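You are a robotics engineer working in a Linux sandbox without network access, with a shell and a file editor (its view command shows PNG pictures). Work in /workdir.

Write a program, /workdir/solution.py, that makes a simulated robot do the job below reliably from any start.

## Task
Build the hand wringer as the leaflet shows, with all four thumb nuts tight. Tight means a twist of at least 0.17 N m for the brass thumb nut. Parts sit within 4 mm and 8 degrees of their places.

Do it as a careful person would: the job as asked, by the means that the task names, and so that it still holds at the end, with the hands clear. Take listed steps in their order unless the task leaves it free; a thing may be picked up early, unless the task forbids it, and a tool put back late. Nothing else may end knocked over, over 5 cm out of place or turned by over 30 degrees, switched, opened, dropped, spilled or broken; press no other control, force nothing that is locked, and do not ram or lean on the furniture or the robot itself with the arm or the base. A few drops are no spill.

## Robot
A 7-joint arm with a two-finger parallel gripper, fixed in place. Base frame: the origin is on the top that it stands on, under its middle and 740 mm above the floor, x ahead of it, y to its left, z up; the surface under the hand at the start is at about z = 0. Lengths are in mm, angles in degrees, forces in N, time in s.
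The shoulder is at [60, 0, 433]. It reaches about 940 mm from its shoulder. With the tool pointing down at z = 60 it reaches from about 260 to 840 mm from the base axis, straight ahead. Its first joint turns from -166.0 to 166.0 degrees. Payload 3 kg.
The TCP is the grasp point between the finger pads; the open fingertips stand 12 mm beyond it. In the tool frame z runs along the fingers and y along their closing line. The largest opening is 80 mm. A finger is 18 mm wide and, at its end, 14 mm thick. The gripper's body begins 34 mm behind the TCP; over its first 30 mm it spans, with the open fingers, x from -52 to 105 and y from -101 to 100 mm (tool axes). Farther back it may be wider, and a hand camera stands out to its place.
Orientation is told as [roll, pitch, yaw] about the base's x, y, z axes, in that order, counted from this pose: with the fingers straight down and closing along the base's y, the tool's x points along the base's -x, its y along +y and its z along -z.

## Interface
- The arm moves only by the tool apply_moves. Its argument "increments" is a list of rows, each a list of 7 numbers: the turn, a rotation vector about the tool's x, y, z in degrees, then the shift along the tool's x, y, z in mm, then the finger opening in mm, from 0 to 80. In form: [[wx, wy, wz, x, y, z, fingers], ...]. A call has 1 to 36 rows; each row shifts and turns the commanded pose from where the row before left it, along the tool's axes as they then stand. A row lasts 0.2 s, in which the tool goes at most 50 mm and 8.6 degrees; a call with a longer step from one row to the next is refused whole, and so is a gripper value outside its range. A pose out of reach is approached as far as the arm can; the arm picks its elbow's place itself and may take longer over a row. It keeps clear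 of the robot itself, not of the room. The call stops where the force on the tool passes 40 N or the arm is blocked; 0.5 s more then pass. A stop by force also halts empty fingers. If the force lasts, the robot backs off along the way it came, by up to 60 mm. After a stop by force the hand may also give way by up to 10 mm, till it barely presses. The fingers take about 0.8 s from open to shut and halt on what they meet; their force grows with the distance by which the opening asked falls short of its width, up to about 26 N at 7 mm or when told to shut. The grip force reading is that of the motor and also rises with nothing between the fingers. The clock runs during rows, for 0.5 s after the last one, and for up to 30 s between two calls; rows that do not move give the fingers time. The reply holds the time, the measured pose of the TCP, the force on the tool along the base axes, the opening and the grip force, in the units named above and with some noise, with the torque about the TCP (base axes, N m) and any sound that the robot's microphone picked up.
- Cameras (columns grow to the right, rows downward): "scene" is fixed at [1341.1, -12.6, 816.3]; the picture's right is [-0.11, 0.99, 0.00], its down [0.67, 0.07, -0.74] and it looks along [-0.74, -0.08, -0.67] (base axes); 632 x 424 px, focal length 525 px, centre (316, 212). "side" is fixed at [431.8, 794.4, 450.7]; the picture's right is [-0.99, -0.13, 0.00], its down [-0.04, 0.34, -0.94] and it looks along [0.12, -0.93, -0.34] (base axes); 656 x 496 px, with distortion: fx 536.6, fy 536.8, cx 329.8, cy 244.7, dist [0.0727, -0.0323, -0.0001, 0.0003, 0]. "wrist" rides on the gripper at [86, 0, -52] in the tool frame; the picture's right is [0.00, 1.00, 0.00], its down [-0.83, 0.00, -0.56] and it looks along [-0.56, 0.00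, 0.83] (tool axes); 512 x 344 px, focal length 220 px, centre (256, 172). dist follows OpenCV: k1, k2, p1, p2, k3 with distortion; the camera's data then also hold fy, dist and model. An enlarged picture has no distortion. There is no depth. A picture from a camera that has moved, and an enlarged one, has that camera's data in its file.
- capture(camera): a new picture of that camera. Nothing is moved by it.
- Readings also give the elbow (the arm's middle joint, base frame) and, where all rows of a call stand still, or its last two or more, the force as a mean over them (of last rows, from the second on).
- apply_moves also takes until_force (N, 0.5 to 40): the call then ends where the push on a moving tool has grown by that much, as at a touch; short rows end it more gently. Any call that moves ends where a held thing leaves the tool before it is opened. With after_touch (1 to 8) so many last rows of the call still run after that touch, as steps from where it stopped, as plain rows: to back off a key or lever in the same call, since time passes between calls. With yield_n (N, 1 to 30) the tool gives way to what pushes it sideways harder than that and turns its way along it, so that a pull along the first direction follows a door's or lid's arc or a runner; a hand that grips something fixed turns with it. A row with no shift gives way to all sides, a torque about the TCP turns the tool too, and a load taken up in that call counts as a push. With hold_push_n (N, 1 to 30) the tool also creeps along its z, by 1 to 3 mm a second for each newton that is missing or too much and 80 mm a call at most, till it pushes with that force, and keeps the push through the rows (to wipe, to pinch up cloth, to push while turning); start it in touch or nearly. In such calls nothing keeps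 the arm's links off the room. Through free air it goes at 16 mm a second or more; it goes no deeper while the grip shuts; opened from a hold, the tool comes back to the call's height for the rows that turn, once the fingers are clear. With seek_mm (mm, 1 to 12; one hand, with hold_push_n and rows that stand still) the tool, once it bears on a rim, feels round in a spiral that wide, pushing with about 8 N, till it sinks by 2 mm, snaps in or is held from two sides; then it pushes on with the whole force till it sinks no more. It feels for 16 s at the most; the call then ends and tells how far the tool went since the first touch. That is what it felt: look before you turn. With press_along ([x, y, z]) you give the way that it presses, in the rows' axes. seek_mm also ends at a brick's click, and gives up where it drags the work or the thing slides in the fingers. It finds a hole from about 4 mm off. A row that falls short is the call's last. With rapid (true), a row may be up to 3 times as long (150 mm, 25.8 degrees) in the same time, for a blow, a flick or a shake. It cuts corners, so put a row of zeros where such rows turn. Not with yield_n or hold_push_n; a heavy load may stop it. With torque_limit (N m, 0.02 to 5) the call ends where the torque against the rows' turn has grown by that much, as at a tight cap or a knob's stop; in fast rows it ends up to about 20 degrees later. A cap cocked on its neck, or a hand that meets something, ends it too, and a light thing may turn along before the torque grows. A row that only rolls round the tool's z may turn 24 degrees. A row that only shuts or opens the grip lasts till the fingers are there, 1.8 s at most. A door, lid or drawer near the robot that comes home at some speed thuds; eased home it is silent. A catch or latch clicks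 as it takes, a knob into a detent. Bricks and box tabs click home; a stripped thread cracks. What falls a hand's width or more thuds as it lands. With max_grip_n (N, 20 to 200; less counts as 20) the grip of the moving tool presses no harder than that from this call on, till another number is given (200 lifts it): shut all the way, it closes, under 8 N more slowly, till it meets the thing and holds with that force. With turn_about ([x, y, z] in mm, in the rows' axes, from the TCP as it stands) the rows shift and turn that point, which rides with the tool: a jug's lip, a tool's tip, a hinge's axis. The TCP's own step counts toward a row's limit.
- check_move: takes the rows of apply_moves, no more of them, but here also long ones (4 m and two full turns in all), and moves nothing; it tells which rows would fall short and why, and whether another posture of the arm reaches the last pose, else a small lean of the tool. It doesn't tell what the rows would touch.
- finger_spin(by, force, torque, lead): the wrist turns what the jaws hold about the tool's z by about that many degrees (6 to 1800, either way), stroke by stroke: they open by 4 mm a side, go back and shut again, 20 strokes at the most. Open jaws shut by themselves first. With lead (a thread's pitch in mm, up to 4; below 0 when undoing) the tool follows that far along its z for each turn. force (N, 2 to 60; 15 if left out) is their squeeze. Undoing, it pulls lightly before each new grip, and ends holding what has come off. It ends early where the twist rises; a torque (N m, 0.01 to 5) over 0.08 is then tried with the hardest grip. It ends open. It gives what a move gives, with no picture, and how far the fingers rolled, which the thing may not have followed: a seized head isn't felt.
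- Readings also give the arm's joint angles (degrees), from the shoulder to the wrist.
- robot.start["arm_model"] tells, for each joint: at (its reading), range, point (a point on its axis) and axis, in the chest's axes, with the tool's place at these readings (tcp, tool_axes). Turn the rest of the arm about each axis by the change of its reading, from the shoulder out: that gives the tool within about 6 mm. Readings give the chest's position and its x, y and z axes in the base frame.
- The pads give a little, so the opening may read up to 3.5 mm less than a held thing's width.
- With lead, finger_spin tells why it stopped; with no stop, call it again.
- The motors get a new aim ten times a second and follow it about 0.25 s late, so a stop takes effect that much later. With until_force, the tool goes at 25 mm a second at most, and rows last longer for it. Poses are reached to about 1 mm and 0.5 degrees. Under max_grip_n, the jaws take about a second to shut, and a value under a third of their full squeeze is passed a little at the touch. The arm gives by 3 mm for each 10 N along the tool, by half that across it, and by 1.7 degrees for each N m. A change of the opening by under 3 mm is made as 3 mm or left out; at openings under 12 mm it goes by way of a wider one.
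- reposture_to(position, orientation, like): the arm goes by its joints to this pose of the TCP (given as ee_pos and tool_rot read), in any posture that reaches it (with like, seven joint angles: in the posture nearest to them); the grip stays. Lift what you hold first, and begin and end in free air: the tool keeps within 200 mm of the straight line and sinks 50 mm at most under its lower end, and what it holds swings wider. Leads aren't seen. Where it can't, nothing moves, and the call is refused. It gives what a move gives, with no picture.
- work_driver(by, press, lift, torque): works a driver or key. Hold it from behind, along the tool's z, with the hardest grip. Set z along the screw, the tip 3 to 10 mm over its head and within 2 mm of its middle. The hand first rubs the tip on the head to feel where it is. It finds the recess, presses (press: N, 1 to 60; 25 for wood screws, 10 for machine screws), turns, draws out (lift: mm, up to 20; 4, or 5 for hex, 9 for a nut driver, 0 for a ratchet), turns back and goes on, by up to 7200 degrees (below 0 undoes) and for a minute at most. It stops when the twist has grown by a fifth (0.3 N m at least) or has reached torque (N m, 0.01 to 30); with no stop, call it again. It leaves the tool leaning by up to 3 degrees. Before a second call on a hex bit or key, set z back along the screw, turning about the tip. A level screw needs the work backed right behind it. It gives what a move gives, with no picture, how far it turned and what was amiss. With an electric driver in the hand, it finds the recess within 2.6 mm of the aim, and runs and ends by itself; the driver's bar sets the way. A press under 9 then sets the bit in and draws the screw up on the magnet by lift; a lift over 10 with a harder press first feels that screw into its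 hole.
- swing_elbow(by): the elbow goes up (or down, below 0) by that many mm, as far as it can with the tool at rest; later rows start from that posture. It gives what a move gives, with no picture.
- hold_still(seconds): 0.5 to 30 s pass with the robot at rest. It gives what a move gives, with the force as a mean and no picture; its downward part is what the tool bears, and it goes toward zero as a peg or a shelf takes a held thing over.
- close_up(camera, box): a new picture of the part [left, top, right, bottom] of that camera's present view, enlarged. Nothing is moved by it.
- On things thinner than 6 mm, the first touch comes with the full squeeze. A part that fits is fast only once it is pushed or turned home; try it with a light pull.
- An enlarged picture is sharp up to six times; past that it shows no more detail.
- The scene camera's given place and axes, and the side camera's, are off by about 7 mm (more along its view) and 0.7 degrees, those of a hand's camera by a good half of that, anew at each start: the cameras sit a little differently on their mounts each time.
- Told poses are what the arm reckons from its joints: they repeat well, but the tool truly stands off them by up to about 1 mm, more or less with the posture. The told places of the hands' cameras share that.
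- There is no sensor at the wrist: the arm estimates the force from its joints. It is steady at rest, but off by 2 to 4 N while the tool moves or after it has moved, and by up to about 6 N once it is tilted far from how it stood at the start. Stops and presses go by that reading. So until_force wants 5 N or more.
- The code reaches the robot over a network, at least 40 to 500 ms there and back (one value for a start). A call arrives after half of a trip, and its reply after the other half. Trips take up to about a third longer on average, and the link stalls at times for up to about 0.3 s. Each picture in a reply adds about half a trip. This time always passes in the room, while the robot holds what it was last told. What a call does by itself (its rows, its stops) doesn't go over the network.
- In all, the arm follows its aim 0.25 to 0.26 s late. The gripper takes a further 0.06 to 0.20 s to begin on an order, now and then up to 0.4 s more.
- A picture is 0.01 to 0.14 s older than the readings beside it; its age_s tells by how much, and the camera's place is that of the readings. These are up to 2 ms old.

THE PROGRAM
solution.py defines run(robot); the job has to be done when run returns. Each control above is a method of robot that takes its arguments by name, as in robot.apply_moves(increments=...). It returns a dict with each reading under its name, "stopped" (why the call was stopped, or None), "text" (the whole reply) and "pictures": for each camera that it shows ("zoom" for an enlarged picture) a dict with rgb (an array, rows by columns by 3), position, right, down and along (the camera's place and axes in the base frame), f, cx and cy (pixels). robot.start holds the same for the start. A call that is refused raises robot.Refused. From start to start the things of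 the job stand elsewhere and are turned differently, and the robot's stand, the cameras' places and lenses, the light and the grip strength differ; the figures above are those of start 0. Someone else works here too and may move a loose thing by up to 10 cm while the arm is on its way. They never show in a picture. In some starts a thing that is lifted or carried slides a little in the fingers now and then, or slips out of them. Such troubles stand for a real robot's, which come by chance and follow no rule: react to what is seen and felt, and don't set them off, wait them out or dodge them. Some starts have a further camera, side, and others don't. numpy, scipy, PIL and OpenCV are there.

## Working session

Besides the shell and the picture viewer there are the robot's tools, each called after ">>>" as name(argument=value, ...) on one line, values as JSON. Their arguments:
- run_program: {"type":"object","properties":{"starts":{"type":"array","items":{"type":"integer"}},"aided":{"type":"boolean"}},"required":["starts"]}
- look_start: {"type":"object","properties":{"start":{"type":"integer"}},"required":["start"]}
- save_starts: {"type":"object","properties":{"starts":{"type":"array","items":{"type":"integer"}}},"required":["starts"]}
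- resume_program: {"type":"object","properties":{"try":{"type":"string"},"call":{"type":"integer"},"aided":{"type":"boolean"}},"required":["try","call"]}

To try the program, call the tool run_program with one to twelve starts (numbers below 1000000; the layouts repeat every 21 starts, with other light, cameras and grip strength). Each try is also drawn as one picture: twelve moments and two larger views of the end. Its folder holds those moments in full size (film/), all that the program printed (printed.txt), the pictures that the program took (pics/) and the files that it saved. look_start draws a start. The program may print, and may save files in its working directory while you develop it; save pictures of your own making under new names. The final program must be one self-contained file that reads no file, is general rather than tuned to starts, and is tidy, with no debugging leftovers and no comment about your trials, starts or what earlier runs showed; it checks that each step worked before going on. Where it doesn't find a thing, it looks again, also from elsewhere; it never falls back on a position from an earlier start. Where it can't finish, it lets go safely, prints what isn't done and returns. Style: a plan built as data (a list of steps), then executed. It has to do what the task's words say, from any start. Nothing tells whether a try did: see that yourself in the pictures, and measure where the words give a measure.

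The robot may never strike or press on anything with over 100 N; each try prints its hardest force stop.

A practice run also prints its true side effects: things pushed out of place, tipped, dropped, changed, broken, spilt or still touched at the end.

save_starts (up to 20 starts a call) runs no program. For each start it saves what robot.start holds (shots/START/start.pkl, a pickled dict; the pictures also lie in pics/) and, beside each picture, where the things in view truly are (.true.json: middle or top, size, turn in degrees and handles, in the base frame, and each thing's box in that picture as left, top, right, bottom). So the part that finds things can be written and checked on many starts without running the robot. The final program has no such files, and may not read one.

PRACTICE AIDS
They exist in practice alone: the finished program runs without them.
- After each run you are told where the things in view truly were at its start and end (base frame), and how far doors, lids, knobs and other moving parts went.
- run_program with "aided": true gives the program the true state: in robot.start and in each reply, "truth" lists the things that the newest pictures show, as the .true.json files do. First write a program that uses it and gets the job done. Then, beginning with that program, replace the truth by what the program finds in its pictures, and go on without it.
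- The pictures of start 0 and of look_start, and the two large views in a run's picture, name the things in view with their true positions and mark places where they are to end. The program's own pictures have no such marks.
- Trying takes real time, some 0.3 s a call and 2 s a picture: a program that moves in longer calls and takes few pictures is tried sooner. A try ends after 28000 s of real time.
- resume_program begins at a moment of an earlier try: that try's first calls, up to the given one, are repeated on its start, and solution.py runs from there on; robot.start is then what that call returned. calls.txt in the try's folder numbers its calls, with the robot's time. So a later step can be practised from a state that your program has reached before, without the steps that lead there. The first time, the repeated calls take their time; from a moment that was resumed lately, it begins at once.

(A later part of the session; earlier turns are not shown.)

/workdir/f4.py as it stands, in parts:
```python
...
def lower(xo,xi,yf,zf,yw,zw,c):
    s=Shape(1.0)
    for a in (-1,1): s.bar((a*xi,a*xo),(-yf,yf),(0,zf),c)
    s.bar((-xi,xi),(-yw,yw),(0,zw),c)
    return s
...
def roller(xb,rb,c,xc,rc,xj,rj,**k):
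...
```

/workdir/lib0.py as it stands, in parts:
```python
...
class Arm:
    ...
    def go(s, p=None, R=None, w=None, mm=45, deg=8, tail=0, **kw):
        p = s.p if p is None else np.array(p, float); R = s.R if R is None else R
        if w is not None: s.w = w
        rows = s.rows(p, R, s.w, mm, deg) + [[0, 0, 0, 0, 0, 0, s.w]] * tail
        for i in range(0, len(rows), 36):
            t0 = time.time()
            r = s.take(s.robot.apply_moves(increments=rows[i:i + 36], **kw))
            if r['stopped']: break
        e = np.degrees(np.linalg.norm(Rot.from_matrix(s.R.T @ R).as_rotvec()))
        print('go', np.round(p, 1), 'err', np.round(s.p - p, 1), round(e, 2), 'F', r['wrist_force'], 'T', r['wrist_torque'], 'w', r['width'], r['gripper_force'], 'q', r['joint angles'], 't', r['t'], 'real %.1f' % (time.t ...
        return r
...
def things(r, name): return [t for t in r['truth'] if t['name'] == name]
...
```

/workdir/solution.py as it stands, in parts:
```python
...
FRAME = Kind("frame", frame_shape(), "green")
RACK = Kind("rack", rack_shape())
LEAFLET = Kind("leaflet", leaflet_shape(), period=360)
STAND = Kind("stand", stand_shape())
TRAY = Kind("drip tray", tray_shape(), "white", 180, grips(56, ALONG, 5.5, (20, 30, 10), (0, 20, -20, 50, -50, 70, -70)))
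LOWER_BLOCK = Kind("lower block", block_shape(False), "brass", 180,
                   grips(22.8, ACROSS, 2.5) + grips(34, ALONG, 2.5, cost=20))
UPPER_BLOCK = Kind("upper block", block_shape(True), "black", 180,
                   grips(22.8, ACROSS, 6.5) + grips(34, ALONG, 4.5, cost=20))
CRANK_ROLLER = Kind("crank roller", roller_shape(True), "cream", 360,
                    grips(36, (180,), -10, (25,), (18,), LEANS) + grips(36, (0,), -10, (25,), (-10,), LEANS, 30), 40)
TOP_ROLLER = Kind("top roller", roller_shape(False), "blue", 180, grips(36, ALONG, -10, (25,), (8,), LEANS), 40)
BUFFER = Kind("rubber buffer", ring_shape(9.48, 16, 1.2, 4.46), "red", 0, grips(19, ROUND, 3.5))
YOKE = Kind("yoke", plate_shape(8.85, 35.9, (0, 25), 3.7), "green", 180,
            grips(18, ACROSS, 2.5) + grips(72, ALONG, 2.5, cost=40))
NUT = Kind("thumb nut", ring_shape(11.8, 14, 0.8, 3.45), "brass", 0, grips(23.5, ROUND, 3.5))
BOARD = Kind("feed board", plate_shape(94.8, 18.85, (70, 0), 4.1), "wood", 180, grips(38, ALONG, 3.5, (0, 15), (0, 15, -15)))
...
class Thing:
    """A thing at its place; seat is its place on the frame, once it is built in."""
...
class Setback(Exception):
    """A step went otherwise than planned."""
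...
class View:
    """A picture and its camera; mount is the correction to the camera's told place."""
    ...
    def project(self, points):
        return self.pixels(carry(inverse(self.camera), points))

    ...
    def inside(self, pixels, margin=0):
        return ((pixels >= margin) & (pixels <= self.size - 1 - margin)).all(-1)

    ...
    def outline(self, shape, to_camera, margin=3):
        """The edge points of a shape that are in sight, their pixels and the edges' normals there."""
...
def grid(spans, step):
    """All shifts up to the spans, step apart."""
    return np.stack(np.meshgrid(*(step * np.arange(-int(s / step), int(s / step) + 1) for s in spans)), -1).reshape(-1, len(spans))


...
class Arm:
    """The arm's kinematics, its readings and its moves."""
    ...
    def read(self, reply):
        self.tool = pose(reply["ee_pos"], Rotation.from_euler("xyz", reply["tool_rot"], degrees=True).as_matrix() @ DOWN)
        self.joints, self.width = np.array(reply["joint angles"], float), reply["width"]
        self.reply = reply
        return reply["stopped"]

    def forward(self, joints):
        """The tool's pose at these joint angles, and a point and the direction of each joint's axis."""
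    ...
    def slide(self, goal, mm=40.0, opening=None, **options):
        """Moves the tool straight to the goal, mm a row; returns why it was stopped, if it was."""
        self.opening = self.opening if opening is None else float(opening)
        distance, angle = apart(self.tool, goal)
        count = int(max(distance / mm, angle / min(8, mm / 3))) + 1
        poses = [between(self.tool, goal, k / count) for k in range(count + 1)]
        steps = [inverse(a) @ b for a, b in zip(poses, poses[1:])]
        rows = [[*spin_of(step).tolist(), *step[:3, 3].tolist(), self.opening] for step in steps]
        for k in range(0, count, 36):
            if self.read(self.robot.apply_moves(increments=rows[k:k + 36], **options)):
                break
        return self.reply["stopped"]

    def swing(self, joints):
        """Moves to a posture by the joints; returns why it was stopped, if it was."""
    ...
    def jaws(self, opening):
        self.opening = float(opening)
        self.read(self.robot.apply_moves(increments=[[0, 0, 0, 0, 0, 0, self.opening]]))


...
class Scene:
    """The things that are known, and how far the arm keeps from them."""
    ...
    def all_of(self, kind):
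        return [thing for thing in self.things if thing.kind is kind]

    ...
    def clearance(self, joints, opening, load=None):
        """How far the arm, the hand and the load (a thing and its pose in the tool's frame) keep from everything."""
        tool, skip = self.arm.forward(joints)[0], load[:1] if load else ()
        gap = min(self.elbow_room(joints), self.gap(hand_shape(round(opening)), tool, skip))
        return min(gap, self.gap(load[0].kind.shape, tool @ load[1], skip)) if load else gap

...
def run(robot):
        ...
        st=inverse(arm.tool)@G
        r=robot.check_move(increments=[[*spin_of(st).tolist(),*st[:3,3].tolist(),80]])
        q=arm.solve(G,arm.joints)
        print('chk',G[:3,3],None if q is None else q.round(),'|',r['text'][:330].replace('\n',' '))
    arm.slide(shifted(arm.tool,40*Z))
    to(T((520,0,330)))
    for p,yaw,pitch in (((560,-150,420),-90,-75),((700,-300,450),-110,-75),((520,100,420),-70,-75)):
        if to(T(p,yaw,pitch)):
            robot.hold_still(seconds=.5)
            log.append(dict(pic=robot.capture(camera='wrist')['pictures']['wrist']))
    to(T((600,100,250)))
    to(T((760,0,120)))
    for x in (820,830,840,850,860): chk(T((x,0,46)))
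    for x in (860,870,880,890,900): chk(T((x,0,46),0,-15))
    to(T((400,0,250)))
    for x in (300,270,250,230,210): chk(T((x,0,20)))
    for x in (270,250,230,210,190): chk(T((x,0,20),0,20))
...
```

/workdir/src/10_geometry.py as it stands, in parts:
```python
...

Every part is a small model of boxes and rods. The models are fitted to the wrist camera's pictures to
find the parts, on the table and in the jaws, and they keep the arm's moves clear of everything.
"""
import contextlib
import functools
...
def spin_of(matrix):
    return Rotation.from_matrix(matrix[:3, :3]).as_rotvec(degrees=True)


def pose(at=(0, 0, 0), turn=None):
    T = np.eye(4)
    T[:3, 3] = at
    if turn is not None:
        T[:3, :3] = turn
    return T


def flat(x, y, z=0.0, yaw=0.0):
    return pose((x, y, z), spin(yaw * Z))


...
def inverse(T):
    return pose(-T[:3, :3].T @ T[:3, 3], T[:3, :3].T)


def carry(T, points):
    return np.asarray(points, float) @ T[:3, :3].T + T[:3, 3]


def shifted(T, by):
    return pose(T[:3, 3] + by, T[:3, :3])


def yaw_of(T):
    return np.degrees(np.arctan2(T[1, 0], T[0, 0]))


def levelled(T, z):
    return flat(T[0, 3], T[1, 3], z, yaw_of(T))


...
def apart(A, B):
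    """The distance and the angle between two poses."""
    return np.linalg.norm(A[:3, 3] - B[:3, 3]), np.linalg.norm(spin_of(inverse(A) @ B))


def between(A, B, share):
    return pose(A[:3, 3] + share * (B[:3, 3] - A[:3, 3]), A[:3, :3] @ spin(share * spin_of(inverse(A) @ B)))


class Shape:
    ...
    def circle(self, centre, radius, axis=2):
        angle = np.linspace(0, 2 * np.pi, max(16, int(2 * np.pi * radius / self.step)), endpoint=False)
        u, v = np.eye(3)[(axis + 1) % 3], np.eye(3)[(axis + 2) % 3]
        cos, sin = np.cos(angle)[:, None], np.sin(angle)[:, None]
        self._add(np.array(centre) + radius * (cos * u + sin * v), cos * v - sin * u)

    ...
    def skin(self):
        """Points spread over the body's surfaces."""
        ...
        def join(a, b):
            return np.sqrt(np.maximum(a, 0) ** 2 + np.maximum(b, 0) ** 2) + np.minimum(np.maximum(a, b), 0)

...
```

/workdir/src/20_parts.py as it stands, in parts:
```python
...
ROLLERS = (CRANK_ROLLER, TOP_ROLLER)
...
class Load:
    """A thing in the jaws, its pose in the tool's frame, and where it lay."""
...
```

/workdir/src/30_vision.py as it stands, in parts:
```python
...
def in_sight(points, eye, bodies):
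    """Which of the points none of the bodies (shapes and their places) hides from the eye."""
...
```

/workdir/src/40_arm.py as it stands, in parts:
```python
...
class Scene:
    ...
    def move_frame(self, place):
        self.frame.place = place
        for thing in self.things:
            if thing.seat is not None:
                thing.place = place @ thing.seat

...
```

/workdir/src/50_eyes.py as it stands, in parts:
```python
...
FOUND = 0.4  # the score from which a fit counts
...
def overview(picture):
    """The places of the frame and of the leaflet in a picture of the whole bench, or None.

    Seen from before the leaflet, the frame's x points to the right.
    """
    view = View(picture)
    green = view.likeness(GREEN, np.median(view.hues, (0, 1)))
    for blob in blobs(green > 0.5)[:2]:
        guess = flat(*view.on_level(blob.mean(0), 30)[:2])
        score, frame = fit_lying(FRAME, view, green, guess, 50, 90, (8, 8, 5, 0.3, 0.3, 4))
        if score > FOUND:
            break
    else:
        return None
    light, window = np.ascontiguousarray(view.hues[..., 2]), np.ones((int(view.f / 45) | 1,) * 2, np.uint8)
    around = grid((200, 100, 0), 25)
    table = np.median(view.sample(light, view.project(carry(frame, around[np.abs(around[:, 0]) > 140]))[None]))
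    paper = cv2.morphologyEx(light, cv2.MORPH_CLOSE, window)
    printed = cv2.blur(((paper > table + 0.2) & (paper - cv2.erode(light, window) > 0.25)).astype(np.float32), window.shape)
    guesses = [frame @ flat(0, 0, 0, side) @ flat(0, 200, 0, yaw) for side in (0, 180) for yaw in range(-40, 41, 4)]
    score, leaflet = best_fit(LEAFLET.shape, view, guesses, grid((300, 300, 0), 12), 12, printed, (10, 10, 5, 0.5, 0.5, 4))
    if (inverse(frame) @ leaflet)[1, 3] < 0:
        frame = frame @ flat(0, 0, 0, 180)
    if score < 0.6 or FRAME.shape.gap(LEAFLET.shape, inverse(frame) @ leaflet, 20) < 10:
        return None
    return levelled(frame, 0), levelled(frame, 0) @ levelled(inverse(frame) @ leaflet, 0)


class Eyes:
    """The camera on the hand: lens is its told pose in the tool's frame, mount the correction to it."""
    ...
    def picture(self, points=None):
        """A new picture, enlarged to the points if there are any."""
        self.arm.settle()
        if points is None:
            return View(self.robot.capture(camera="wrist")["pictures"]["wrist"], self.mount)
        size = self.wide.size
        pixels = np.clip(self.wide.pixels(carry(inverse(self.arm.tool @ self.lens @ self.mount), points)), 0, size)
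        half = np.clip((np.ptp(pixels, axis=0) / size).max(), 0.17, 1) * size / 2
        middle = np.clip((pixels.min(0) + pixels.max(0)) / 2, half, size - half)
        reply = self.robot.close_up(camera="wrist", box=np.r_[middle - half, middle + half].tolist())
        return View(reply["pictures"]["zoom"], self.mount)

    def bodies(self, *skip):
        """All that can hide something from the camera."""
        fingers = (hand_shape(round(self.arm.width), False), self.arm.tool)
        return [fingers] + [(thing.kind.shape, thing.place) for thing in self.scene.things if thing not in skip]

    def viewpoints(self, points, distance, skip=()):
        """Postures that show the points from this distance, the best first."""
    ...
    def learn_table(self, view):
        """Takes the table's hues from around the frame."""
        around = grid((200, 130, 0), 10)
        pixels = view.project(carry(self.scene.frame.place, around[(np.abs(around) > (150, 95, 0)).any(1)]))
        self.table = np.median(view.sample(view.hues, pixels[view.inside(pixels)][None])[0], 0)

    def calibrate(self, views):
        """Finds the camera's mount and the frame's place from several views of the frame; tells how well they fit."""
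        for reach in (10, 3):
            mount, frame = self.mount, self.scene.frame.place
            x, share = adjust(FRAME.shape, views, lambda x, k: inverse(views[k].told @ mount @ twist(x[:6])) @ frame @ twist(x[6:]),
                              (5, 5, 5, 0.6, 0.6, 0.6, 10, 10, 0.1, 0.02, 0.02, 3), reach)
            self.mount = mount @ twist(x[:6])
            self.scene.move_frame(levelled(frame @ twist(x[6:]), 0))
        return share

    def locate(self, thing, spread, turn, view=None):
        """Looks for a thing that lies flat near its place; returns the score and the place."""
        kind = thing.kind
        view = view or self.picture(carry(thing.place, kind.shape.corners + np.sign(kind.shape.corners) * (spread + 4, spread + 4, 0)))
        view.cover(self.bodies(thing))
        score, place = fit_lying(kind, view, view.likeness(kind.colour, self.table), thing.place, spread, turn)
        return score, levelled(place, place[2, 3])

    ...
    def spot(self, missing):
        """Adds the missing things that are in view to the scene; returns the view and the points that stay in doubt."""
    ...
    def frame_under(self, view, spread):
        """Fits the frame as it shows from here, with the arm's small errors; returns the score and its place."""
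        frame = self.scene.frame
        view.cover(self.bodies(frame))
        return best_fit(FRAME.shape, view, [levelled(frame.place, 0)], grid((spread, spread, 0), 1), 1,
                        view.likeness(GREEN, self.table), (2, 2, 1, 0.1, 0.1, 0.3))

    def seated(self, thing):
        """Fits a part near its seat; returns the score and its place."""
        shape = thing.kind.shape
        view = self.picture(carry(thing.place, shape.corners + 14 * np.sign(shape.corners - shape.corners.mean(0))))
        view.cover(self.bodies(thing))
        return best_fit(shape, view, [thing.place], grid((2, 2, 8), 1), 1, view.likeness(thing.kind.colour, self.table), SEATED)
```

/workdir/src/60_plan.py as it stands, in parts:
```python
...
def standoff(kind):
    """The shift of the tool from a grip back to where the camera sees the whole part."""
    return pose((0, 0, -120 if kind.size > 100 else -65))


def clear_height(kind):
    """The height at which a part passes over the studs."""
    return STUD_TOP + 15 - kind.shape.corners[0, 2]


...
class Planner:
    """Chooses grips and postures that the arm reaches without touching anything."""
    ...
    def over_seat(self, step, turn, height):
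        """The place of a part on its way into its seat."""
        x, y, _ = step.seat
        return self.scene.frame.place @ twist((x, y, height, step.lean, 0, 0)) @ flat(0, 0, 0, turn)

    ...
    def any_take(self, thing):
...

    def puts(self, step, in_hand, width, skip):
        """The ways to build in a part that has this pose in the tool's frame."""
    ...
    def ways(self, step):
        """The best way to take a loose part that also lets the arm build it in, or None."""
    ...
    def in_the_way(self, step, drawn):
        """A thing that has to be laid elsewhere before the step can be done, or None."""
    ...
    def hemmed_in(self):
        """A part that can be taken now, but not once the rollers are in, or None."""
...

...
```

```bash
cd /workdir; python3 - <<'E'
s=open('src/50_eyes.py').read()
s=s.replace('''    """The places of the frame and of the leaflet in a picture of the whole bench, or None.

    Seen from before the leaflet, the frame's x points to the right.
    """''','''    """The places of the frame and of the leaflet in a picture of the whole bench; None for one that is not found.

    Seen from before the leaflet, the frame's x points to the right.
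    """''')
s=s.replace('''    else:
        return None
    light, window''','''    else:
        return None, None
    light, window''')
s=s.replace('''inverse(frame) @ leaflet, 20) < 10:
        return None
''','''inverse(frame) @ leaflet, 20) < 10:
        return levelled(frame, 0), None
''')
open('src/50_eyes.py','w').write(s)
E
cat > src/70_job.py <<'E'


# ---------------------------------------------------------------- doing the job

TRIES = 6
TIGHT = 0.25  # N m


class Job:
    """load is what the jaws hold, bench the outline of the used part of the table, drawn how far the rack has come."""

    def __init__(self, robot):
        self.robot, self.arm = robot, Arm(robot)
        self.scene = Scene(self.arm, [Thing(STAND, np.eye(4))])
        self.eyes, self.planner = Eyes(robot, self.arm, self.scene), Planner(self.arm, self.scene)
        self.load, self.bench, self.drawn = None, None, 0.0

    # ------------------------------------------------------------ moving

    def check(self, stopped):
        """Raises a setback if the last move was stopped, or if the load has left the jaws."""
        if self.load and self.arm.width < self.load.grip.width - 6:
            thing, self.load = self.load.thing, None
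            self.scene.things.remove(thing)
            raise Setback(f"the {thing.kind.name} has slipped out of the jaws")
        if stopped:
            raise Setback(f"the arm was stopped: {stopped}")

    def move(self, tool, mm=15.0):
        self.check(self.arm.slide(tool, mm))

    def feel(self, tool, mm=5.0, force=10.0):
        """Moves slowly toward a pose till it touches something; tells how far it is left from the pose."""
        self.arm.slide(tool, mm, until_force=force)
        self.check(None)
        return apart(self.arm.tool, tool)[0]

    def travel(self, joints):
        arm = self.arm
        route = self.scene.route(joints, arm.width, self.load)
        if route is None:
            raise Setback("there is no free way for the arm")
        up, down = route
        for posture in up:
            self.move(arm.forward(posture)[0])
        self.check(arm.swing(down[0]))
        for posture in down[1:]:
            self.move(arm.forward(posture)[0], 12)

    def face(self, points, distance, skip=()):
        """Brings the camera to where it sees the points."""
        for joints in self.eyes.viewpoints(points, distance, skip)[:4]:
            if self.scene.route(joints, self.arm.width, self.load):
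                return self.travel(joints)
        raise Setback("the camera can't be brought there")

    # ------------------------------------------------------------ looking round

    def look_over(self):
        """Finds the frame and the leaflet, moving the arm out of the picture if need be."""
        arm, picture = self.arm, self.robot.start["pictures"]["scene"]
        for share in (1.0, 0.55, 0.8, None):
            frame, leaflet = overview(picture)
            if leaflet is not None:
                self.scene.things += [Thing(FRAME, frame), Thing(LEAFLET, leaflet)]
                return
            if share:
                self.move(shifted(arm.tool, (380 - arm.tool[2, 3]) * Z))
                target = (arm.tool if frame is None else frame)[:3, 3] * (share, share, 0)
                target *= max(1, 330 / np.linalg.norm(target))
                joints = arm.posture(pose(target + 380 * Z, arm.tool[:3, :3]))
                if joints is not None:
                    self.check(arm.swing(joints))
                picture = self.robot.capture(camera="scene")["pictures"]["scene"]
        raise Setback("the frame and the leaflet are not to be seen")

    def find_frame(self, spread, turn):
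        frame = self.scene.frame
        for distance in (380, 440, 330):
            self.face(carry(frame.place, FRAME.shape.corners), distance, [frame])
            view = self.eyes.picture()
            self.eyes.learn_table(view)
            score, place = self.eyes.locate(frame, spread, turn, view)
            if score > FOUND:
                self.scene.move_frame(levelled(place, 0))
                return view
            spread, turn = 130, 45
        raise Setback("the frame is not to be seen")

    def orient(self):
        """Finds the frame, the leaflet and how the camera sits on the hand."""
        scene, eyes = self.scene, self.eyes
        scene.things[1:] = []
        self.look_over()
        leaflet, before = scene.all_of(LEAFLET)[0], scene.frame.place
        views = [self.find_frame(45, 6)]
        leaflet.place = scene.frame.place @ inverse(before) @ leaflet.place
        for side, count in ((1, 4), (-1, 2)):
            cheek = carry(scene.frame.place, grid((0, 25, 0), 25) + (side * 112, 0, 130))
            postures, taken = eyes.viewpoints(cheek, 150, [scene.frame]), []
            for joints in postures:
                tool = self.arm.forward(joints)[0]
                if len(taken) < count and all(apart(tool, other)[1] > 300 / count for other in taken):
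                    taken.append(tool)
                    with contextlib.suppress(Setback):
                        self.travel(joints)
                        views.append(eyes.picture())
        if len(views) < 4 or eyes.calibrate(views) < FOUND:
            raise Setback("the views of the frame don't agree")

    def missing(self):
        """The kinds of which the plan needs more than are known."""
        wanted = collections.Counter(step.kind for step in PLAN)
        return [kind for kind, count in wanted.items() if len(self.scene.all_of(kind)) < count]

    def survey(self, seed):
        """Looks over the bench, from the seed outward, till all parts are known or it has been everywhere."""
        scene, eyes = self.scene, self.eyes
        points = carry(scene.frame.place, grid((690, 300, 0), 30) + (0, -60, 8))
        points = points[np.linalg.norm((points - self.arm.points[0])[:, :2], axis=1) < 900]
        for shape, place in eyes.bodies()[1:]:
            points = points[shape.distance(carry(inverse(place), points)) > 3]
        weights = np.exp(-np.linalg.norm(points - seed, axis=1) / 120)
        near = np.linalg.norm(points[:, None] - points, axis=2) < 110
        for _ in range(16):
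            if not self.missing() or not weights.any():
                break
            patch = near[np.argmax(near @ weights)] & (weights > 0)
            weights[patch] *= 0.2
            try:
                self.face(points[patch], 330)
            except Setback:
                weights[patch] *= 0.01
                continue
            view, doubts = eyes.spot(self.missing)
            eye = view.camera[:3, 3]
            seen = view.inside(view.project(points), 20) & (np.linalg.norm(points - eye, axis=1) < 480)
            seen &= np.linalg.norm(points[:, None] - doubts, axis=2).min(1, initial=99) > 30
            for shift in grid((12, 12, 0), 12)[::2]:
                seen &= in_sight(points + shift, eye, eyes.bodies())
            weights[seen] *= 1e-4
        if self.bench is None:
            corners = [carry(thing.place, thing.kind.shape.corners) for thing in scene.things[1:]]
            self.bench = ConvexHull(np.vstack([[np.zeros(3)], *corners])[:, :2]).equations

    # ------------------------------------------------------------ taking and laying down

    def reach_for(self, take):
        """Brings the open jaws round a thing, after a close look at it."""
        arm, thing = self.arm, take.thing
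        if self.scene.clearance(arm.joints, take.opening) > 5:
            arm.jaws(take.opening)
        self.travel(take.joints)
        score, place = self.eyes.locate(thing, 8, 12)
        if score < FOUND:
            self.scene.things.remove(thing)
            raise Setback(f"the {thing.kind.name} is no longer where it lay")
        thing.place = levelled(place, thing.kind.rest) if thing.kind.period else shifted(
            thing.place, (place - thing.place)[:3, 3] * (1, 1, 0))
        again = self.planner.take(thing, take.grip)
        if again is None:
            raise Setback(f"the {thing.kind.name} can't be taken this way")
        tool = thing.place @ take.grip.tool
        if abs(again.opening - arm.opening) > 1:
            arm.jaws(again.opening)
        self.move(between(tool, tool @ standoff(thing.kind), 0.6), 10)
        if self.feel(tool) > 3:
            self.planner.failed.append((thing, take.grip))
            raise Setback(f"something is in the way of the jaws at the {thing.kind.name}")

    def grasp(self, take):
        arm, thing, grip = self.arm, take.thing, take.grip
        self.reach_for(take)
        arm.jaws(0)
        if abs(arm.width + 1 - grip.width) > 3:
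            self.planner.failed.append((thing, grip))
            arm.jaws(take.opening)
            raise Setback(f"the jaws have not closed on the {thing.kind.name}")
        in_hand = inverse(grip.tool)
        in_hand[[0, 2], 3] = (inverse(arm.tool) @ thing.place)[[0, 2], 3]
        self.load = Load(thing, in_hand, grip, thing.place)

    def lift(self):
        if self.feel(shifted(self.arm.tool, LIFT * Z), force=25) > 4:
            raise Setback(f"the {self.load.thing.kind.name} is caught")

    def let_go(self, place):
        self.load.thing.place, width, self.load = place, self.load.grip.width, None
        self.arm.jaws(width + 5)

    def withdraw(self, kind):
        """Draws the open jaws back from a thing on the table."""
        self.feel(self.arm.tool @ pose((0, 0, -20)), force=15)
        self.move(self.arm.tool @ standoff(kind) @ pose((0, 0, 20)))

    def lay_down(self, place):
        thing, grip = self.load.thing, self.load.grip
        tool = place @ inverse(self.load.in_hand)
        above = self.arm.posture(shifted(tool, LIFT * Z))
        if apart(self.arm.tool, tool)[0] > LIFT + 5 and above is not None:
            self.travel(above)
        self.feel(shifted(tool, -2 * Z), 3, 7)
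        self.let_go(place)
        self.withdraw(thing.kind)

    def lay_aside(self, thing):
        take = self.planner.any_take(thing)
        place = take and self.planner.spot(take, self.bench)
        if place is None:
            return False
        self.grasp(take)
        self.lift()
        self.lay_down(place)
        return True

    def haul(self, take, distance):
        """Draws the rack along by its top roller."""
        self.grasp(take)
        riders, start = self.planner.riders(), self.arm.tool
        way = riders[0].place[:3, 1]
        self.feel(shifted(start, distance * way), force=18)
        gone = (self.arm.tool - start)[:3, 3] @ way
        for thing in riders:
            thing.place = shifted(thing.place, gone * way)
        self.drawn += gone
        self.let_go(take.thing.place)
        self.withdraw(TOP_ROLLER)

    def make_room(self, step):
        """Moves things till the step's part can be taken, and returns how to take it."""
        planner = self.planner
        for _ in range(6):
            if step.kind is CRANK_ROLLER and (thing := planner.hemmed_in()) and self.lay_aside(thing):
                continue
            if step.kind in ROLLERS and (haul := planner.haul(step, self.drawn)) and haul[1]:
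                self.haul(*haul)
                continue
            if take := planner.ways(step):
                return take
            thing = planner.in_the_way(step, self.drawn)
            if not thing or not self.lay_aside(thing):
                break
        raise Setback(f"the arm can't get at the {step.kind.name}")

    # ------------------------------------------------------------ building in

    def sight(self, step, spread):
        """Measures the held part and the frame in one picture."""
        load, eyes = self.load, self.eyes
        corners = load.thing.kind.shape.corners
        part = carry(self.arm.tool @ load.in_hand, corners + spread * np.sign(corners - corners.mean(0)))
        mouth = carry(self.scene.frame.place, grid((16, 40, 16), 16) + (*step.seat[:2], step.entry))
        view = eyes.picture(np.vstack([part, mouth]))
        score, in_hand = eyes.in_hand(load, view, spread)
        if score < FOUND:
            raise Setback(f"the {step.kind.name} doesn't sit in the jaws as it should")
        load.in_hand, load.thing.place = in_hand, self.arm.tool @ in_hand
        score, frame = eyes.frame_under(view, spread)
        if score < FOUND:
            self.find_frame(130, 45)
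            raise Setback("the frame is no longer where it stood")
        self.scene.move_frame(frame)

    def build_in(self, step):
        arm, load = self.arm, self.load
        if step.kind is TOP_ROLLER:
            load.in_hand = load.in_hand @ load.grip.tool @ inverse(load.grip.upright)
        put = min(self.planner.puts(step, load.in_hand, load.grip.width, [load.thing]), default=None,
                  key=lambda put: put.cost + 0.03 * abs(put.joints[6] - arm.joints[6]))
        if put is None:
            self.planner.failed.append((load.thing, load.grip))
            raise Setback(f"the {step.kind.name} can't be built in with this grip")

        def tool_at(height):
            return self.planner.over_seat(step, put.turn, height) @ inverse(load.in_hand)

        self.travel(put.joints)
        self.sight(step, 6)
        self.move(tool_at(clear_height(step.kind)), 5)
        if self.feel(tool_at(step.entry + 5)) > 3:
            raise Setback(f"the {step.kind.name} has met something over its seat")
        self.sight(step, 2)
        self.move(tool_at(step.entry + 4), 2)
        left = self.feel(tool_at(max(step.entry - 6, step.release)), 1, 12)
        if left < 3:
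            left = self.feel(tool_at(step.release), 4, 12)
        if left > 2.5:
            raise Setback(f"the {step.kind.name} doesn't go into its seat")
        if step.kind is NUT:
            self.tighten()
        thing = load.thing
        thing.seat = flat(*step.seat, put.turn)
        self.let_go(self.scene.frame.place @ thing.seat)
        self.feel(shifted(arm.tool, 20 * Z), force=15)
        self.move(shifted(arm.tool, max(0, 200 - arm.tool[2, 3]) * Z))
        self.inspect(thing)

    def tighten(self):
        for _ in range(4):
            self.arm.read(self.robot.finger_spin(by=1800, torque=TIGHT, lead=1.0))
            print(self.arm.reply["text"])
            if self.arm.reply["stopped"]:
                break

    def inspect(self, thing):
        self.face(carry(thing.place, thing.kind.shape.skin[::7]), 60 + max(90, thing.kind.size), [thing])
        score, place = self.eyes.seated(thing)
        print("seated", score, (inverse(thing.place) @ place)[:3, 3], apart(thing.place, place)[1])

    def do(self, step):
        if step.kind in self.missing():
            self.survey(self.scene.frame.place[:3, 3])
        self.grasp(self.make_room(step))
        self.lift()
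        self.build_in(step)


def run(robot):
    job = Job(robot)
    job.orient()
    for step in PLAN:
        job.do(step)
E
sed -i 's/^import contextlib/import collections\nimport contextlib/' src/10_geometry.py
cat > debug.py <<'E'


# ================================================================ DEBUG (not in the final program)
import pickle, time, traceback, os
np.set_printoptions(precision=2, suppress=True, linewidth=170)
KINDS = {k.name: k for k in (FRAME, RACK, LEAFLET, STAND, TRAY, LOWER_BLOCK, UPPER_BLOCK, CRANK_ROLLER, TOP_ROLLER, BUFFER, YOKE, NUT, BOARD)}
class D:
    calls = 0; n = 0; log = []; job = None; pic = None; quiet = 0; f = None
def say(*a):
    if D.f is None: D.f = open('trace.txt', 'w')
    print(f'[{D.calls}]', *a, file=D.f, flush=True)
class Tap:
    def __init__(s, robot): s.r = robot; s.start = robot.start; s.Refused = robot.Refused
    def __getattr__(s, name):
        fn = getattr(s.r, name)
        def call(**k):
            D.calls += 1
            r = fn(**k)
            if 'truth' in r: D.truth = r['truth']
            if name in ('capture', 'close_up'): D.pic = D.calls
            elif name != 'hold_still':
                say('  ', name, len(k.get('increments', ())), k.get('until_force', ''), 't%.0f' % r['t'], np.array(r['ee_pos']), np.array(r['tool_rot']), 'F', np.array(r['wrist_force']), 'w', r['width'], r['stopped'] or '', r['text'][-400:].replace('\n', ' ') if name == 'finger_spin' else '', ' '.join(l for l in r['text'].split('\n') if 'sound' in l.lower() or 'short' in l.lower()))
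            return r
        return call
def dump(job):
    e, a = job.eyes, job.arm
    return dict(arm={k: v for k, v in vars(a).items() if k not in ('robot', 'reply')}, things=[(t.kind.name, t.place, t.seat) for t in job.scene.things],
                eyes=dict(lens=e.lens, mount=e.mount, table=e.table), wide=dict(f=e.wide.f, centre=e.wide.centre, size=e.wide.size),
                job={k: v for k, v in vars(job).items() if k not in ('robot', 'arm', 'scene', 'eyes', 'planner', 'load')}, calls=D.calls)
def restore(robot, st):
    job = Job.__new__(Job); job.robot = robot; job.load = None; vars(job).update(st['job'])
    a = job.arm = Arm.__new__(Arm); vars(a).update(st['arm']); a.robot = robot
    if robot is not None and 'ee_pos' in robot.start: a.read(robot.start)
    job.scene = Scene(a, [Thing(KINDS[n], p, s) for n, p, s in st['things']])
    e = job.eyes = Eyes.__new__(Eyes); vars(e).update(st['eyes']); e.robot, e.arm, e.scene = robot, a, job.scene
    e.wide = View.__new__(View); vars(e.wide).update(st['wide'])
    job.planner = Planner(a, job.scene); D.calls = st['calls']
    return job
_best_fit = best_fit
def best_fit(shape, view, guesses, *a, **k):
    t0 = time.time(); score, place = _best_fit(shape, view, guesses, *a, **k)
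    name = next(n for n, kk in KINDS.items() if kk.shape is shape)
    g = guesses[len(guesses) // 2]; d = inverse(g) @ place
    say('fit', D.n, name, 'pic', D.pic, 'score %.2f' % score, 'at', place[:3, 3], 'yaw %.1f' % yaw_of(place), 'd', d[:3, 3], spin_of(d), '%.1fs' % (time.time() - t0))
    im = (255 * (np.ascontiguousarray(view.rgb[:, :, ::-1]) / 255.) ** 0.75).astype(np.uint8)
    for u in view.outline(shape, inverse(view.camera) @ place)[1]: cv2.circle(im, tuple(int(v) for v in np.round(u * 16)), 10, (255, 0, 255), -1, cv2.LINE_AA, 4)
    cv2.putText(im, '%d %s %.2f' % (D.n, name, score), (4, 14), 0, 0.5, (0, 255, 255), 1)
    os.makedirs('fits', exist_ok=True); cv2.imwrite('fits/%03d.jpg' % D.n, im)
    D.log.append(dict(n=D.n, name=name, pic=D.pic, score=score, place=place, guess=g, told=view.told, camera=view.camera,
                      covers=[(next((n for n, kk in KINDS.items() if kk.shape is s), 'hand'), p) for s, p in view.covers], width=D.job.arm.width if D.job else 0,
                      table=D.job.eyes.table if D.job else None)); D.n += 1
    return score, place
_cal = Eyes.calibrate
def cal(self, views):
    r = _cal(self, views); say('calibrate', len(views), 'share %.2f' % r, 'mount', self.mount[:3, 3], spin_of(self.mount), 'frame', self.scene.frame.place[:3, 3], yaw_of(self.scene.frame.place)); return r
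Eyes.calibrate = cal
_init = Setback.__init__
def sb(self, *a): _init(self, *a); say('SETBACK', *a)
Setback.__init__ = sb
_do = Job.do
def do(self, step):
    k = PLAN.index(step)
    if not self.load and not os.path.exists(f'state{k}.pkl'): pickle.dump(dump(self), open(f'state{k}.pkl', 'wb'))
    say('STEP', k, step)
    return _do(self, step)
Job.do = do
_run = run
def run(robot):
    tap = Tap(robot); t0 = time.time()
    try:
        if RESUME:
            job = D.job = restore(tap, pickle.load(open(f'/workdir/runs/{RESUME[0]}/state{RESUME[1]}.pkl', 'rb')))
        else:
            job = D.job = Job(tap); job.orient()
        for step in PLAN[RESUME[1] if RESUME else 0:UPTO]:
            job.do(step)
        if UPTO < len(PLAN): pickle.dump(dump(job), open(f'state{UPTO}.pkl', 'wb'))
    except Exception:
        say(traceback.format_exc()); print(traceback.format_exc()[-700:])
    finally:
        pickle.dump(D.log, open('log.pkl', 'wb')); print('calls', D.calls, 'real %.0f' % (time.time() - t0))
E
cat > mk.sh <<'E'
#!/bin/bash
# mk.sh UPTO [try k]
cd /workdir
if [ -n "$2" ]; then R="('$2', $3)"; python3 -c "import pickle;print('resume at call',pickle.load(open('runs/$2/state$3.pkl','rb'))['calls'])"; else R=None; fi
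(cat src/*.py; echo; echo "UPTO, RESUME = $1, $R"; cat debug.py) > solution.py
python3 -m py_compile solution.py
E
chmod +x mk.sh; ./mk.sh 1
```

```text
(no output)
```

>>> run_program(starts=[0], aided=true)

```text
start 0: the program ran to its end; ended at 232 s after 167 calls; force stops 0; side effects: none; picture: runs/010_start0/film.png
truly, at the start (base frame, mm): wringer frame middle [528.0, -207.0, 75.0], turned 136.0 degrees; drip tray middle [248.0, 60.0, 7.0], turned -115.0 degrees; crank roller middle [790.0, -441.0, 40.0], turned -113.0 degrees; top roller middle [735.0, -387.0, 40.0], turned -113.0 degrees; lower block middle [543.0, 64.0, 7.0], turned 124.0 degrees; upper block middle [551.0, -76.0, 11.0], turned 141.0 degrees; rubber buffer middle [460.0, 1.0, 8.0], turned 165.0 degrees; cheek yoke middle [404.0, -39.0, 5.0], turned -140.0 degrees; feed board middle [765.0, -137.0, 5.0], turned 134.0 degrees; lower block middle [498.0, 98.0, 7.0], turned 161.0 degrees; upper block middle [423.0, 21.0, 11.0], turned 136.0 degrees; rubber buffer middle [457.0, 137.0, 8.0], turned 136.0 degrees; cheek yoke middle [362.0, -58.0, 5.0], turned -129.0 degrees; feed board middle [702.0, -166.0, 5.0], turned 137.0 degrees; brass thumb nut middle [345.0, -117.0, 7.0], turned 149.0 degrees; brass thumb nut middle [283.0, -34.0, 7.0], turned 125.0 degrees
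truly, at the end (base frame, mm): wringer frame middle [528.0, -207.0, 75.0], turned 136.0 degrees; drip tray middle [248.0, 60.0, 7.0], turned -115.0 degrees; crank roller middle [790.0, -441.0, 40.0], turned -113.0 degrees; top roller middle [735.0, -387.0, 40.0], turned -113.0 degrees; lower block middle [543.0, 64.0, 7.0], turned 124.0 degrees; upper block middle [551.0, -76.0, 11.0], turned 141.0 degrees; rubber buffer middle [460.0, 1.0, 8.0], turned 165.0 degrees; cheek yoke middle [404.0, -39.0, 5.0], turned -140.0 degrees; feed board middle [765.0, -137.0, 5.0], turned 134.0 degrees; lower block middle [498.0, 98.0, 7.0], turned 161.0 degrees; upper block middle [423.0, 21.0, 11.0], turned 136.0 degrees; rubber buffer middle [457.0, 137.0, 8.0], turned 136.0 degrees; cheek yoke middle [362.0, -58.0, 5.0], turned -129.0 degrees; feed board middle [702.0, -166.0, 5.0], turned 137.0 degrees; brass thumb nut middle [345.0, -117.0, 7.0], turned 149.0 degrees; brass thumb nut middle [283.0, -34.0, 7.0], turned 125.0 degrees
Traceback (most recent call last):
  File "solution.py", line 1735, in run
    job.do(step)
    ~~~~~~^^^^^^
  File "solution.py", line 1724, in do
    return _do(self, step)
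  File "solution.py", line 1648, in do
    self.grasp(self.make_room(step))
               ~~~~~~~~~~~~~~^^^^^^
  File "solution.py", line 1578, in make_room
    raise Setback(f"the arm can't get at the {step.kind.name}")
<run_path>.Setback: the arm can't get at the drip tray

calls 167 real 240
```

```bash
cd /workdir/runs/010_start0; cut -c1-210 trace.txt | head -150
```

```text
[0] fit 0 frame pic None score 0.71 at [ 530.32 -199.68    1.68] yaw -44.5 d [-11.06  -1.21   1.68] [ -0.16  -0.13 -44.49] 1.1s
[0] fit 1 leaflet pic None score 0.87 at [ 350.27 -246.8     1.1 ] yaw 146.0 d [98.95 30.53 -0.55] [ 0.04 -0.16 50.54] 0.7s
[1]    reposture_to 0  t4 [ 505.8 -217.7  364.6] [ 0.1 20.2 37.1] F [ 0.4 -1.5  1.3] w 80.0   
[3] fit 2 frame pic 3 score 0.77 at [ 525.88 -201.47    2.8 ] yaw 135.6 d [1.91 4.39 2.8 ] [-0.13 -0.22  0.14] 0.4s
[4]    reposture_to 0  t7 [ 464.8 -105.7  196.3] [-0.3 20.1 42.3] F [ 1.9 -2.3  1.5] w 80.0   
[7]    reposture_to 0  t10 [ 463.  -142.6  196.8] [  0.2  20.  -47.6] F [ 1.  -0.4 -0.1] w 80.0   
[10]    reposture_to 0  t15 [ 428.7 -103.8  196.9] [  0.2  20.1 132.2] F [ 0.3 -1.2  0.2] w 80.0   
[13]    reposture_to 0  t21 [ 427.  -140.4  196.8] [  -0.1   20.  -138. ] F [ 1.8 -0.3 -0.8] w 80.0   
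[16]    reposture_to 0  t24 [ 584.  -293.3  196.9] [  -0.1   20.2 -147.3] F [-0.1 -0.6 -0.5] w 80.0   
[19]    reposture_to 0  t29 [ 631.3 -278.5  196.1] [-0.1 20.1  2.7] F [1.3 0.4 0.7] w 80.0   
[21] calibrate 7 share 0.49 mount [0.5  1.73 0.33] [ 0.46 -0.45 -0.23] frame [ 527.07 -204.28    0.  ] 135.87595770011836
[21] STEP 0 drip tray at (0, 0)
[22]    reposture_to 0  t32 [635.2 -79.8 249.7] [-0.1 19.8 22.6] F [ 0.7 -1.1  0.5] w 80.0   
[26] fit 3 top roller pic 26 score 0.23 at [ 745.49 -385.83   40.03] yaw -89.1 d [ -3.31 -44.33   0.03] [  0.01   0.01 -89.07] 0.7s
[28] fit 4 crank roller pic 28 score 0.11 at [836.98  81.47  39.66] yaw 100.2 d [ 70.34 -36.99  -0.34] [ -0.04   0.04 100.22] 1.4s
[30] fit 5 crank roller pic 30 score 0.20 at [ 634.7  -105.3    40.06] yaw -40.1 d [-55.22  51.15   0.06] [  0.02   0.05 -40.07] 1.2s
[32] fit 6 crank roller pic 32 score 0.26 at [699.57 -96.16  40.01] yaw -33.8 d [-43.16  33.41   0.01] [  0.     0.01 -33.77] 1.2s
[34] fit 7 crank roller pic 34 score 0.19 at [ 838.06 -414.31   40.06] yaw -76.1 d [  9.19 -58.73   0.06] [  0.01   0.01 -76.07] 1.3s
[36] fit 8 feed board pic 36 score 0.83 at [ 703.2  -162.09    0.64] yaw -42.8 d [-0.24  1.27  0.64] [  0.01  -0.07 -42.83] 0.5s
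[38] fit 9 feed board pic 38 score 0.77 at [ 766.86 -132.26    0.59] yaw -45.8 d [5.38 0.14 0.59] [  0.06  -0.02 -45.83] 0.5s
[40] fit 10 yoke pic 40 score 0.80 at [400.12 -35.21   0.5 ] yaw 40.3 d [-7.32  0.58  0.5 ] [ 0.02 -0.03 40.34] 0.6s
[42] fit 11 rubber buffer pic 42 score 0.82 at [452.78 144.15   1.2 ] yaw -0.0 d [ 1.11 -1.45  1.2 ] [ 0.11  0.12 -0.03] 0.0s
[44] fit 12 rubber buffer pic 44 score 0.81 at [456.31   5.99   1.4 ] yaw -0.0 d [ 0.92 -1.15  1.4 ] [ 0.04  0.08 -0.03] 0.0s
[46] fit 13 lower block pic 46 score 0.73 at [541.41  69.74   2.25] yaw -55.7 d [-0.67 -0.2   2.25] [  0.1    0.2  -55.72] 0.2s
[46] fit 14 thumb nut pic 46 score 0.26 at [542.28  69.9    0.11] yaw -0.0 d [ 0.21 -0.05  0.11] [ 0.01 -0.   -0.  ] 0.0s
[48] fit 15 lower block pic 48 score 0.84 at [495.19 104.1    2.45] yaw -19.5 d [-0.52 -0.54  2.45] [  0.15   0.26 -19.47] 0.2s
[48] fit 16 thumb nut pic 48 score 0.28 at [493.83  99.68  -0.07] yaw 0.0 d [-1.88 -4.96 -0.07] [ 0.03 -0.    0.  ] 0.1s
[50] fit 17 thumb nut pic 50 score 0.54 at [506.4  -21.54   0.99] yaw -0.0 d [ 0.99 -0.23  0.99] [ 0.07  0.06 -0.03] 0.0s
[52] fit 18 thumb nut pic 52 score 0.19 at [ 749.6  -321.05   -0.02] yaw 0.0 d [-3.3  -1.46 -0.02] [-0.01  0.05  0.  ] 0.1s
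[54] fit 19 thumb nut pic 54 score 0.63 at [615.71 -29.74   0.61] yaw -0.0 d [7.99 2.78 0.61] [ 0.09 -0.   -0.01] 0.0s
[56] fit 20 thumb nut pic 56 score 0.20 at [ 822.17 -354.92   -0.1 ] yaw 0.0 d [-6.52  2.48 -0.1 ] [0.01 0.03 0.  ] 0.1s
[58] fit 21 thumb nut pic 58 score 0.18 at [ 835.64 -357.81    0.04] yaw -0.0 d [-7.65  8.13  0.04] [-0.04  0.   -0.  ] 0.0s
[60] fit 22 thumb nut pic 60 score 0.26 at [ 703.53 -444.52   -0.01] yaw 0.0 d [ 5.33 -3.98 -0.01] [-0.    0.01  0.  ] 0.1s
[62] fit 23 thumb nut pic 62 score 0.22 at [ 691.99 -436.12    0.01] yaw 0.0 d [3.7  6.72 0.01] [-0.    0.01  0.  ] 0.1s
[64] fit 24 upper block pic 64 score 0.77 at [418.9   26.56   2.45] yaw -43.9 d [2.45 0.64 2.45] [  0.08   0.31 -43.94] 0.3s
[66] fit 25 upper block pic 66 score 0.14 at [ 791.24 -424.32    0.01] yaw -36.9 d [-19.55 -26.2    0.01] [ -0.01   0.   -36.9 ] 0.5s
[68] fit 26 upper block pic 68 score 0.85 at [549.56 -71.22   1.21] yaw -38.8 d [1.7  1.27 1.21] [ -0.02   0.01 -38.75] 0.2s
[69]    reposture_to 0  t78 [ 383.4 -286.4  249. ] [ -0.1  20.  -10.4] F [ 1.1 -0.5  0.4] w 80.0   
[73] fit 27 crank roller pic 73 score 0.14 at [703.48  39.9   39.85] yaw -150.9 d [54.41 25.44 -0.15] [   0.03    0.01 -150.93] 1.7s
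[75] fit 28 drip tray pic 75 score 0.77 at [ 391.33 -306.84   -0.02] yaw -32.8 d [ 1.    8.31 -0.02] [ -0.     0.   -32.81] 0.4s
[77] fit 29 yoke pic 77 score 0.66 at [363.77 -49.85   0.3 ] yaw 51.3 d [ 0.93 -1.1   0.3 ] [ 0.01 -0.01 51.25] 0.7s
[79] fit 30 yoke pic 79 score 0.62 at [406.39 -30.86   0.14] yaw 40.5 d [ 1.24 -0.43  0.14] [ 0.01 -0.01 40.5 ] 0.6s
[81] fit 31 thumb nut pic 81 score 0.56 at [282.64 -25.51   1.08] yaw -0.0 d [ 0.52 -1.84  1.08] [ 0.27  0.05 -0.05] 0.0s
[83] fit 32 thumb nut pic 83 score 0.71 at [ 345.79 -110.29    1.25] yaw -0.0 d [ 0.05 -2.83  1.25] [ 0.12 -0.05 -0.03] 0.0s
[84]    reposture_to 0  t94 [ 774.7 -258.9  249.5] [ 0.1 20.2 71.3] F [-0.7 -1.   0.1] w 80.0   
[88] fit 33 top roller pic 88 score 0.84 at [ 733.99 -384.03   40.4 ] yaw 66.8 d [ -6.91 -18.02   0.4 ] [-0.01  0.02 66.82] 0.7s
[90] fit 34 crank roller pic 90 score 0.16 at [884.45 -75.69  39.97] yaw -146.7 d [-54.11  -9.72  -0.03] [   0.01    0.   -146.66] 1.6s
[92] fit 35 crank roller pic 92 score 0.09 at [1210.73 -118.36   40.12] yaw 17.2 d [52.14 54.81  0.12] [-0.    0.02 17.15] 1.5s
[94] fit 36 crank roller pic 94 score 0.76 at [ 802.2  -412.95   40.26] yaw -113.0 d [ -3.9  -22.15   0.26] [  -0.01   -0.01 -113.  ] 1.4s
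[95]    reposture_to 0  t111 [ 524.4 -475.2  250. ] [-0.1 19.8 75.8] F [ 0.9 -0.3  0.2] w 80.0   
[99] fit 37 top roller pic 99 score 0.60 at [ 737.21 -384.29   39.45] yaw 66.9 d [23.67 48.33 -0.55] [ 0.06 -0.1  66.93] 0.8s
[101] fit 38 crank roller pic 101 score 0.04 at [1003.2  -343.96   40.03] yaw 171.3 d [ 50.98 -21.34   0.03] [  0.02  -0.   171.25] 1.4s
[103] fit 39 crank roller pic 103 score 0.26 at [ 786.94 -407.18   39.84] yaw 67.3 d [-10.51   7.89  -0.16] [ 0.01 -0.01 67.33] 1.5s
[104]    reposture_to 0  t124 [356.6  22.7 245.7] [-0.1 35.2 56.7] F [ 1.  -1.1  1.2] w 80.0   
[107]    reposture_to 0  t128 [ 267.  -232.6  249.4] [  0.2  20.  -16.8] F [1.  0.2 0.4] w 80.0   
[111] fit 40 crank roller pic 111 score 0.16 at [648.41  82.74  40.12] yaw 40.4 d [59.7  34.91  0.12] [-0.    0.01 40.42] 1.7s
[112]    reposture_to 0  t136 [ 699.1 -141.3  249.6] [-0.1 20.1 18.2] F [-0.1 -0.6  0.8] w 80.0   
[116] fit 41 top roller pic 116 score 0.71 at [ 739.67 -384.28   40.29] yaw 67.0 d [ 2.77 -8.08  0.29] [-0.02  0.03 67.03] 0.8s
[118] fit 42 crank roller pic 118 score 0.14 at [861.63  38.42  40.13] yaw 79.3 d [ 45.94 -50.47   0.13] [ 0.03 -0.04 79.3 ] 2.1s
[120] fit 43 crank roller pic 120 score 0.21 at [ 821.   -358.95   40.14] yaw -112.7 d [ 9.08 32.65  0.14] [  -0.02   -0.01 -112.71] 1.8s
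[121]    reposture_to 0  t151 [443.7  19.9 249.2] [-0.1 20.1 34.1] F [ 0.7 -0.6  1.4] w 80.0   
[125] fit 44 crank roller pic 125 score 0.20 at [639.94 148.79  39.89] yaw -71.5 d [ 43.37 -60.84  -0.11] [ -0.08  -0.11 -71.51] 2.4s
[126]    reposture_to 0  t162 [ 531.7 -462.5  195. ] [ -0.1 -15.2 135.9] F [ 0.6  0.8 -1.1] w 80.0   
[130] fit 45 crank roller pic 130 score 0.32 at [ 78.9  358.4   40.04] yaw -63.4 d [-35.86  71.94   0.04] [  0.01   0.01 -63.36] 2.6s
[131]    reposture_to 0  t171 [541.3   6.9 249.5] [   0.3   20.1 -179.2] F [ 1.9 -1.5 -0.7] w 80.0   
[134]    reposture_to 0  t178 [ 295.5 -149.1  245.8] [ 0.  35.1 -7.3] F [0.9 0.  0.5] w 80.0   
[138] fit 46 crank roller pic 138 score 0.10 at [522.68 178.72  39.92] yaw 35.7 d [42.06 33.19 -0.08] [ 0.01 -0.02 35.67] 1.1s
[139]    reposture_to 0  t185 [ 721.1 -161.8  249.2] [-0.1 20.1 16.8] F [-0.2 -0.5  0.9] w 80.0   
[143] fit 47 top roller pic 143 score 0.65 at [ 738.32 -384.29   41.07] yaw 66.7 d [1.49 3.6  1.07] [-0.1   0.16 66.72] 0.8s
[145] fit 48 crank roller pic 145 score 0.14 at [904.61   1.93  40.  ] yaw 86.5 d [ 60.18 -28.35  -0.  ] [-0.01  0.01 86.45] 1.4s
[147] fit 49 crank roller pic 147 score 0.19 at [ 783.99 -426.12   39.92] yaw 71.6 d [-22.   -20.9   -0.08] [ 0.01 -0.01 71.57] 1.7s
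[148]    reposture_to 0  t201 [ 89.4 344.4 195.9] [ -0.1 -14.8 -94.5] F [ 0.4 -0.2  0.7] w 80.0   
[152] fit 50 crank roller pic 152 score 0.08 at [-613.07 -185.22   40.53] yaw -138.5 d [-29.68 -22.66   0.53] [  -0.12   -0.05 -138.48] 1.5s
[153]    reposture_to 0  t209 [393.4 -54.3 249.6] [ 0.2 20.  83.8] F [0.8 0.8 0.2] w 80.0   
[157] fit 51 crank roller pic 157 score 0.12 at [734.73  27.14  40.07] yaw 140.7 d [ 21.34 -57.71   0.07] [ -0.01   0.   140.75] 1.9s
[159] fit 52 crank roller pic 159 score 0.13 at [592.64 200.04  40.02] yaw -128.9 d [29.24 37.69  0.02] [   0.05    0.02 -128.89] 1.6s
[160]    reposture_to 0  t220 [361.3 374.4 249. ] [  0.   20.1 143.2] F [0.9 0.6 1.2] w 80.0   
[164] fit 53 crank roller pic 164 score 0.16 at [627.02 474.68  39.92] yaw 9.4 d [85.17 81.64 -0.08] [ 0.   -0.01  9.42] 2.2s
[165]    reposture_to 0  t230 [ 344.2 -262.4  249.2] [ 0.  19.9 50.1] F [ 1.9  0.2 -0.1] w 80.0   
[167] SETBACK the arm can't get at the drip tray
[167] Traceback (most recent call last):
  File "solution.py", line 1735, in run
    job.do(step)
    ~~~~~~^^^^^^
  File "solution.py", line 1724, in do
    return _do(self, step)
  File "solution.py", line 1648, in do
    self.grasp(self.make_room(step))
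               ~~~~~~~~~~~~~~^^^^^^
  File "solution.py", line 1578, in make_room
    raise Setback(f"the arm can't get at the {step.kind.name}")
<run_path>.Setback: the arm can't get at the drip tray
```

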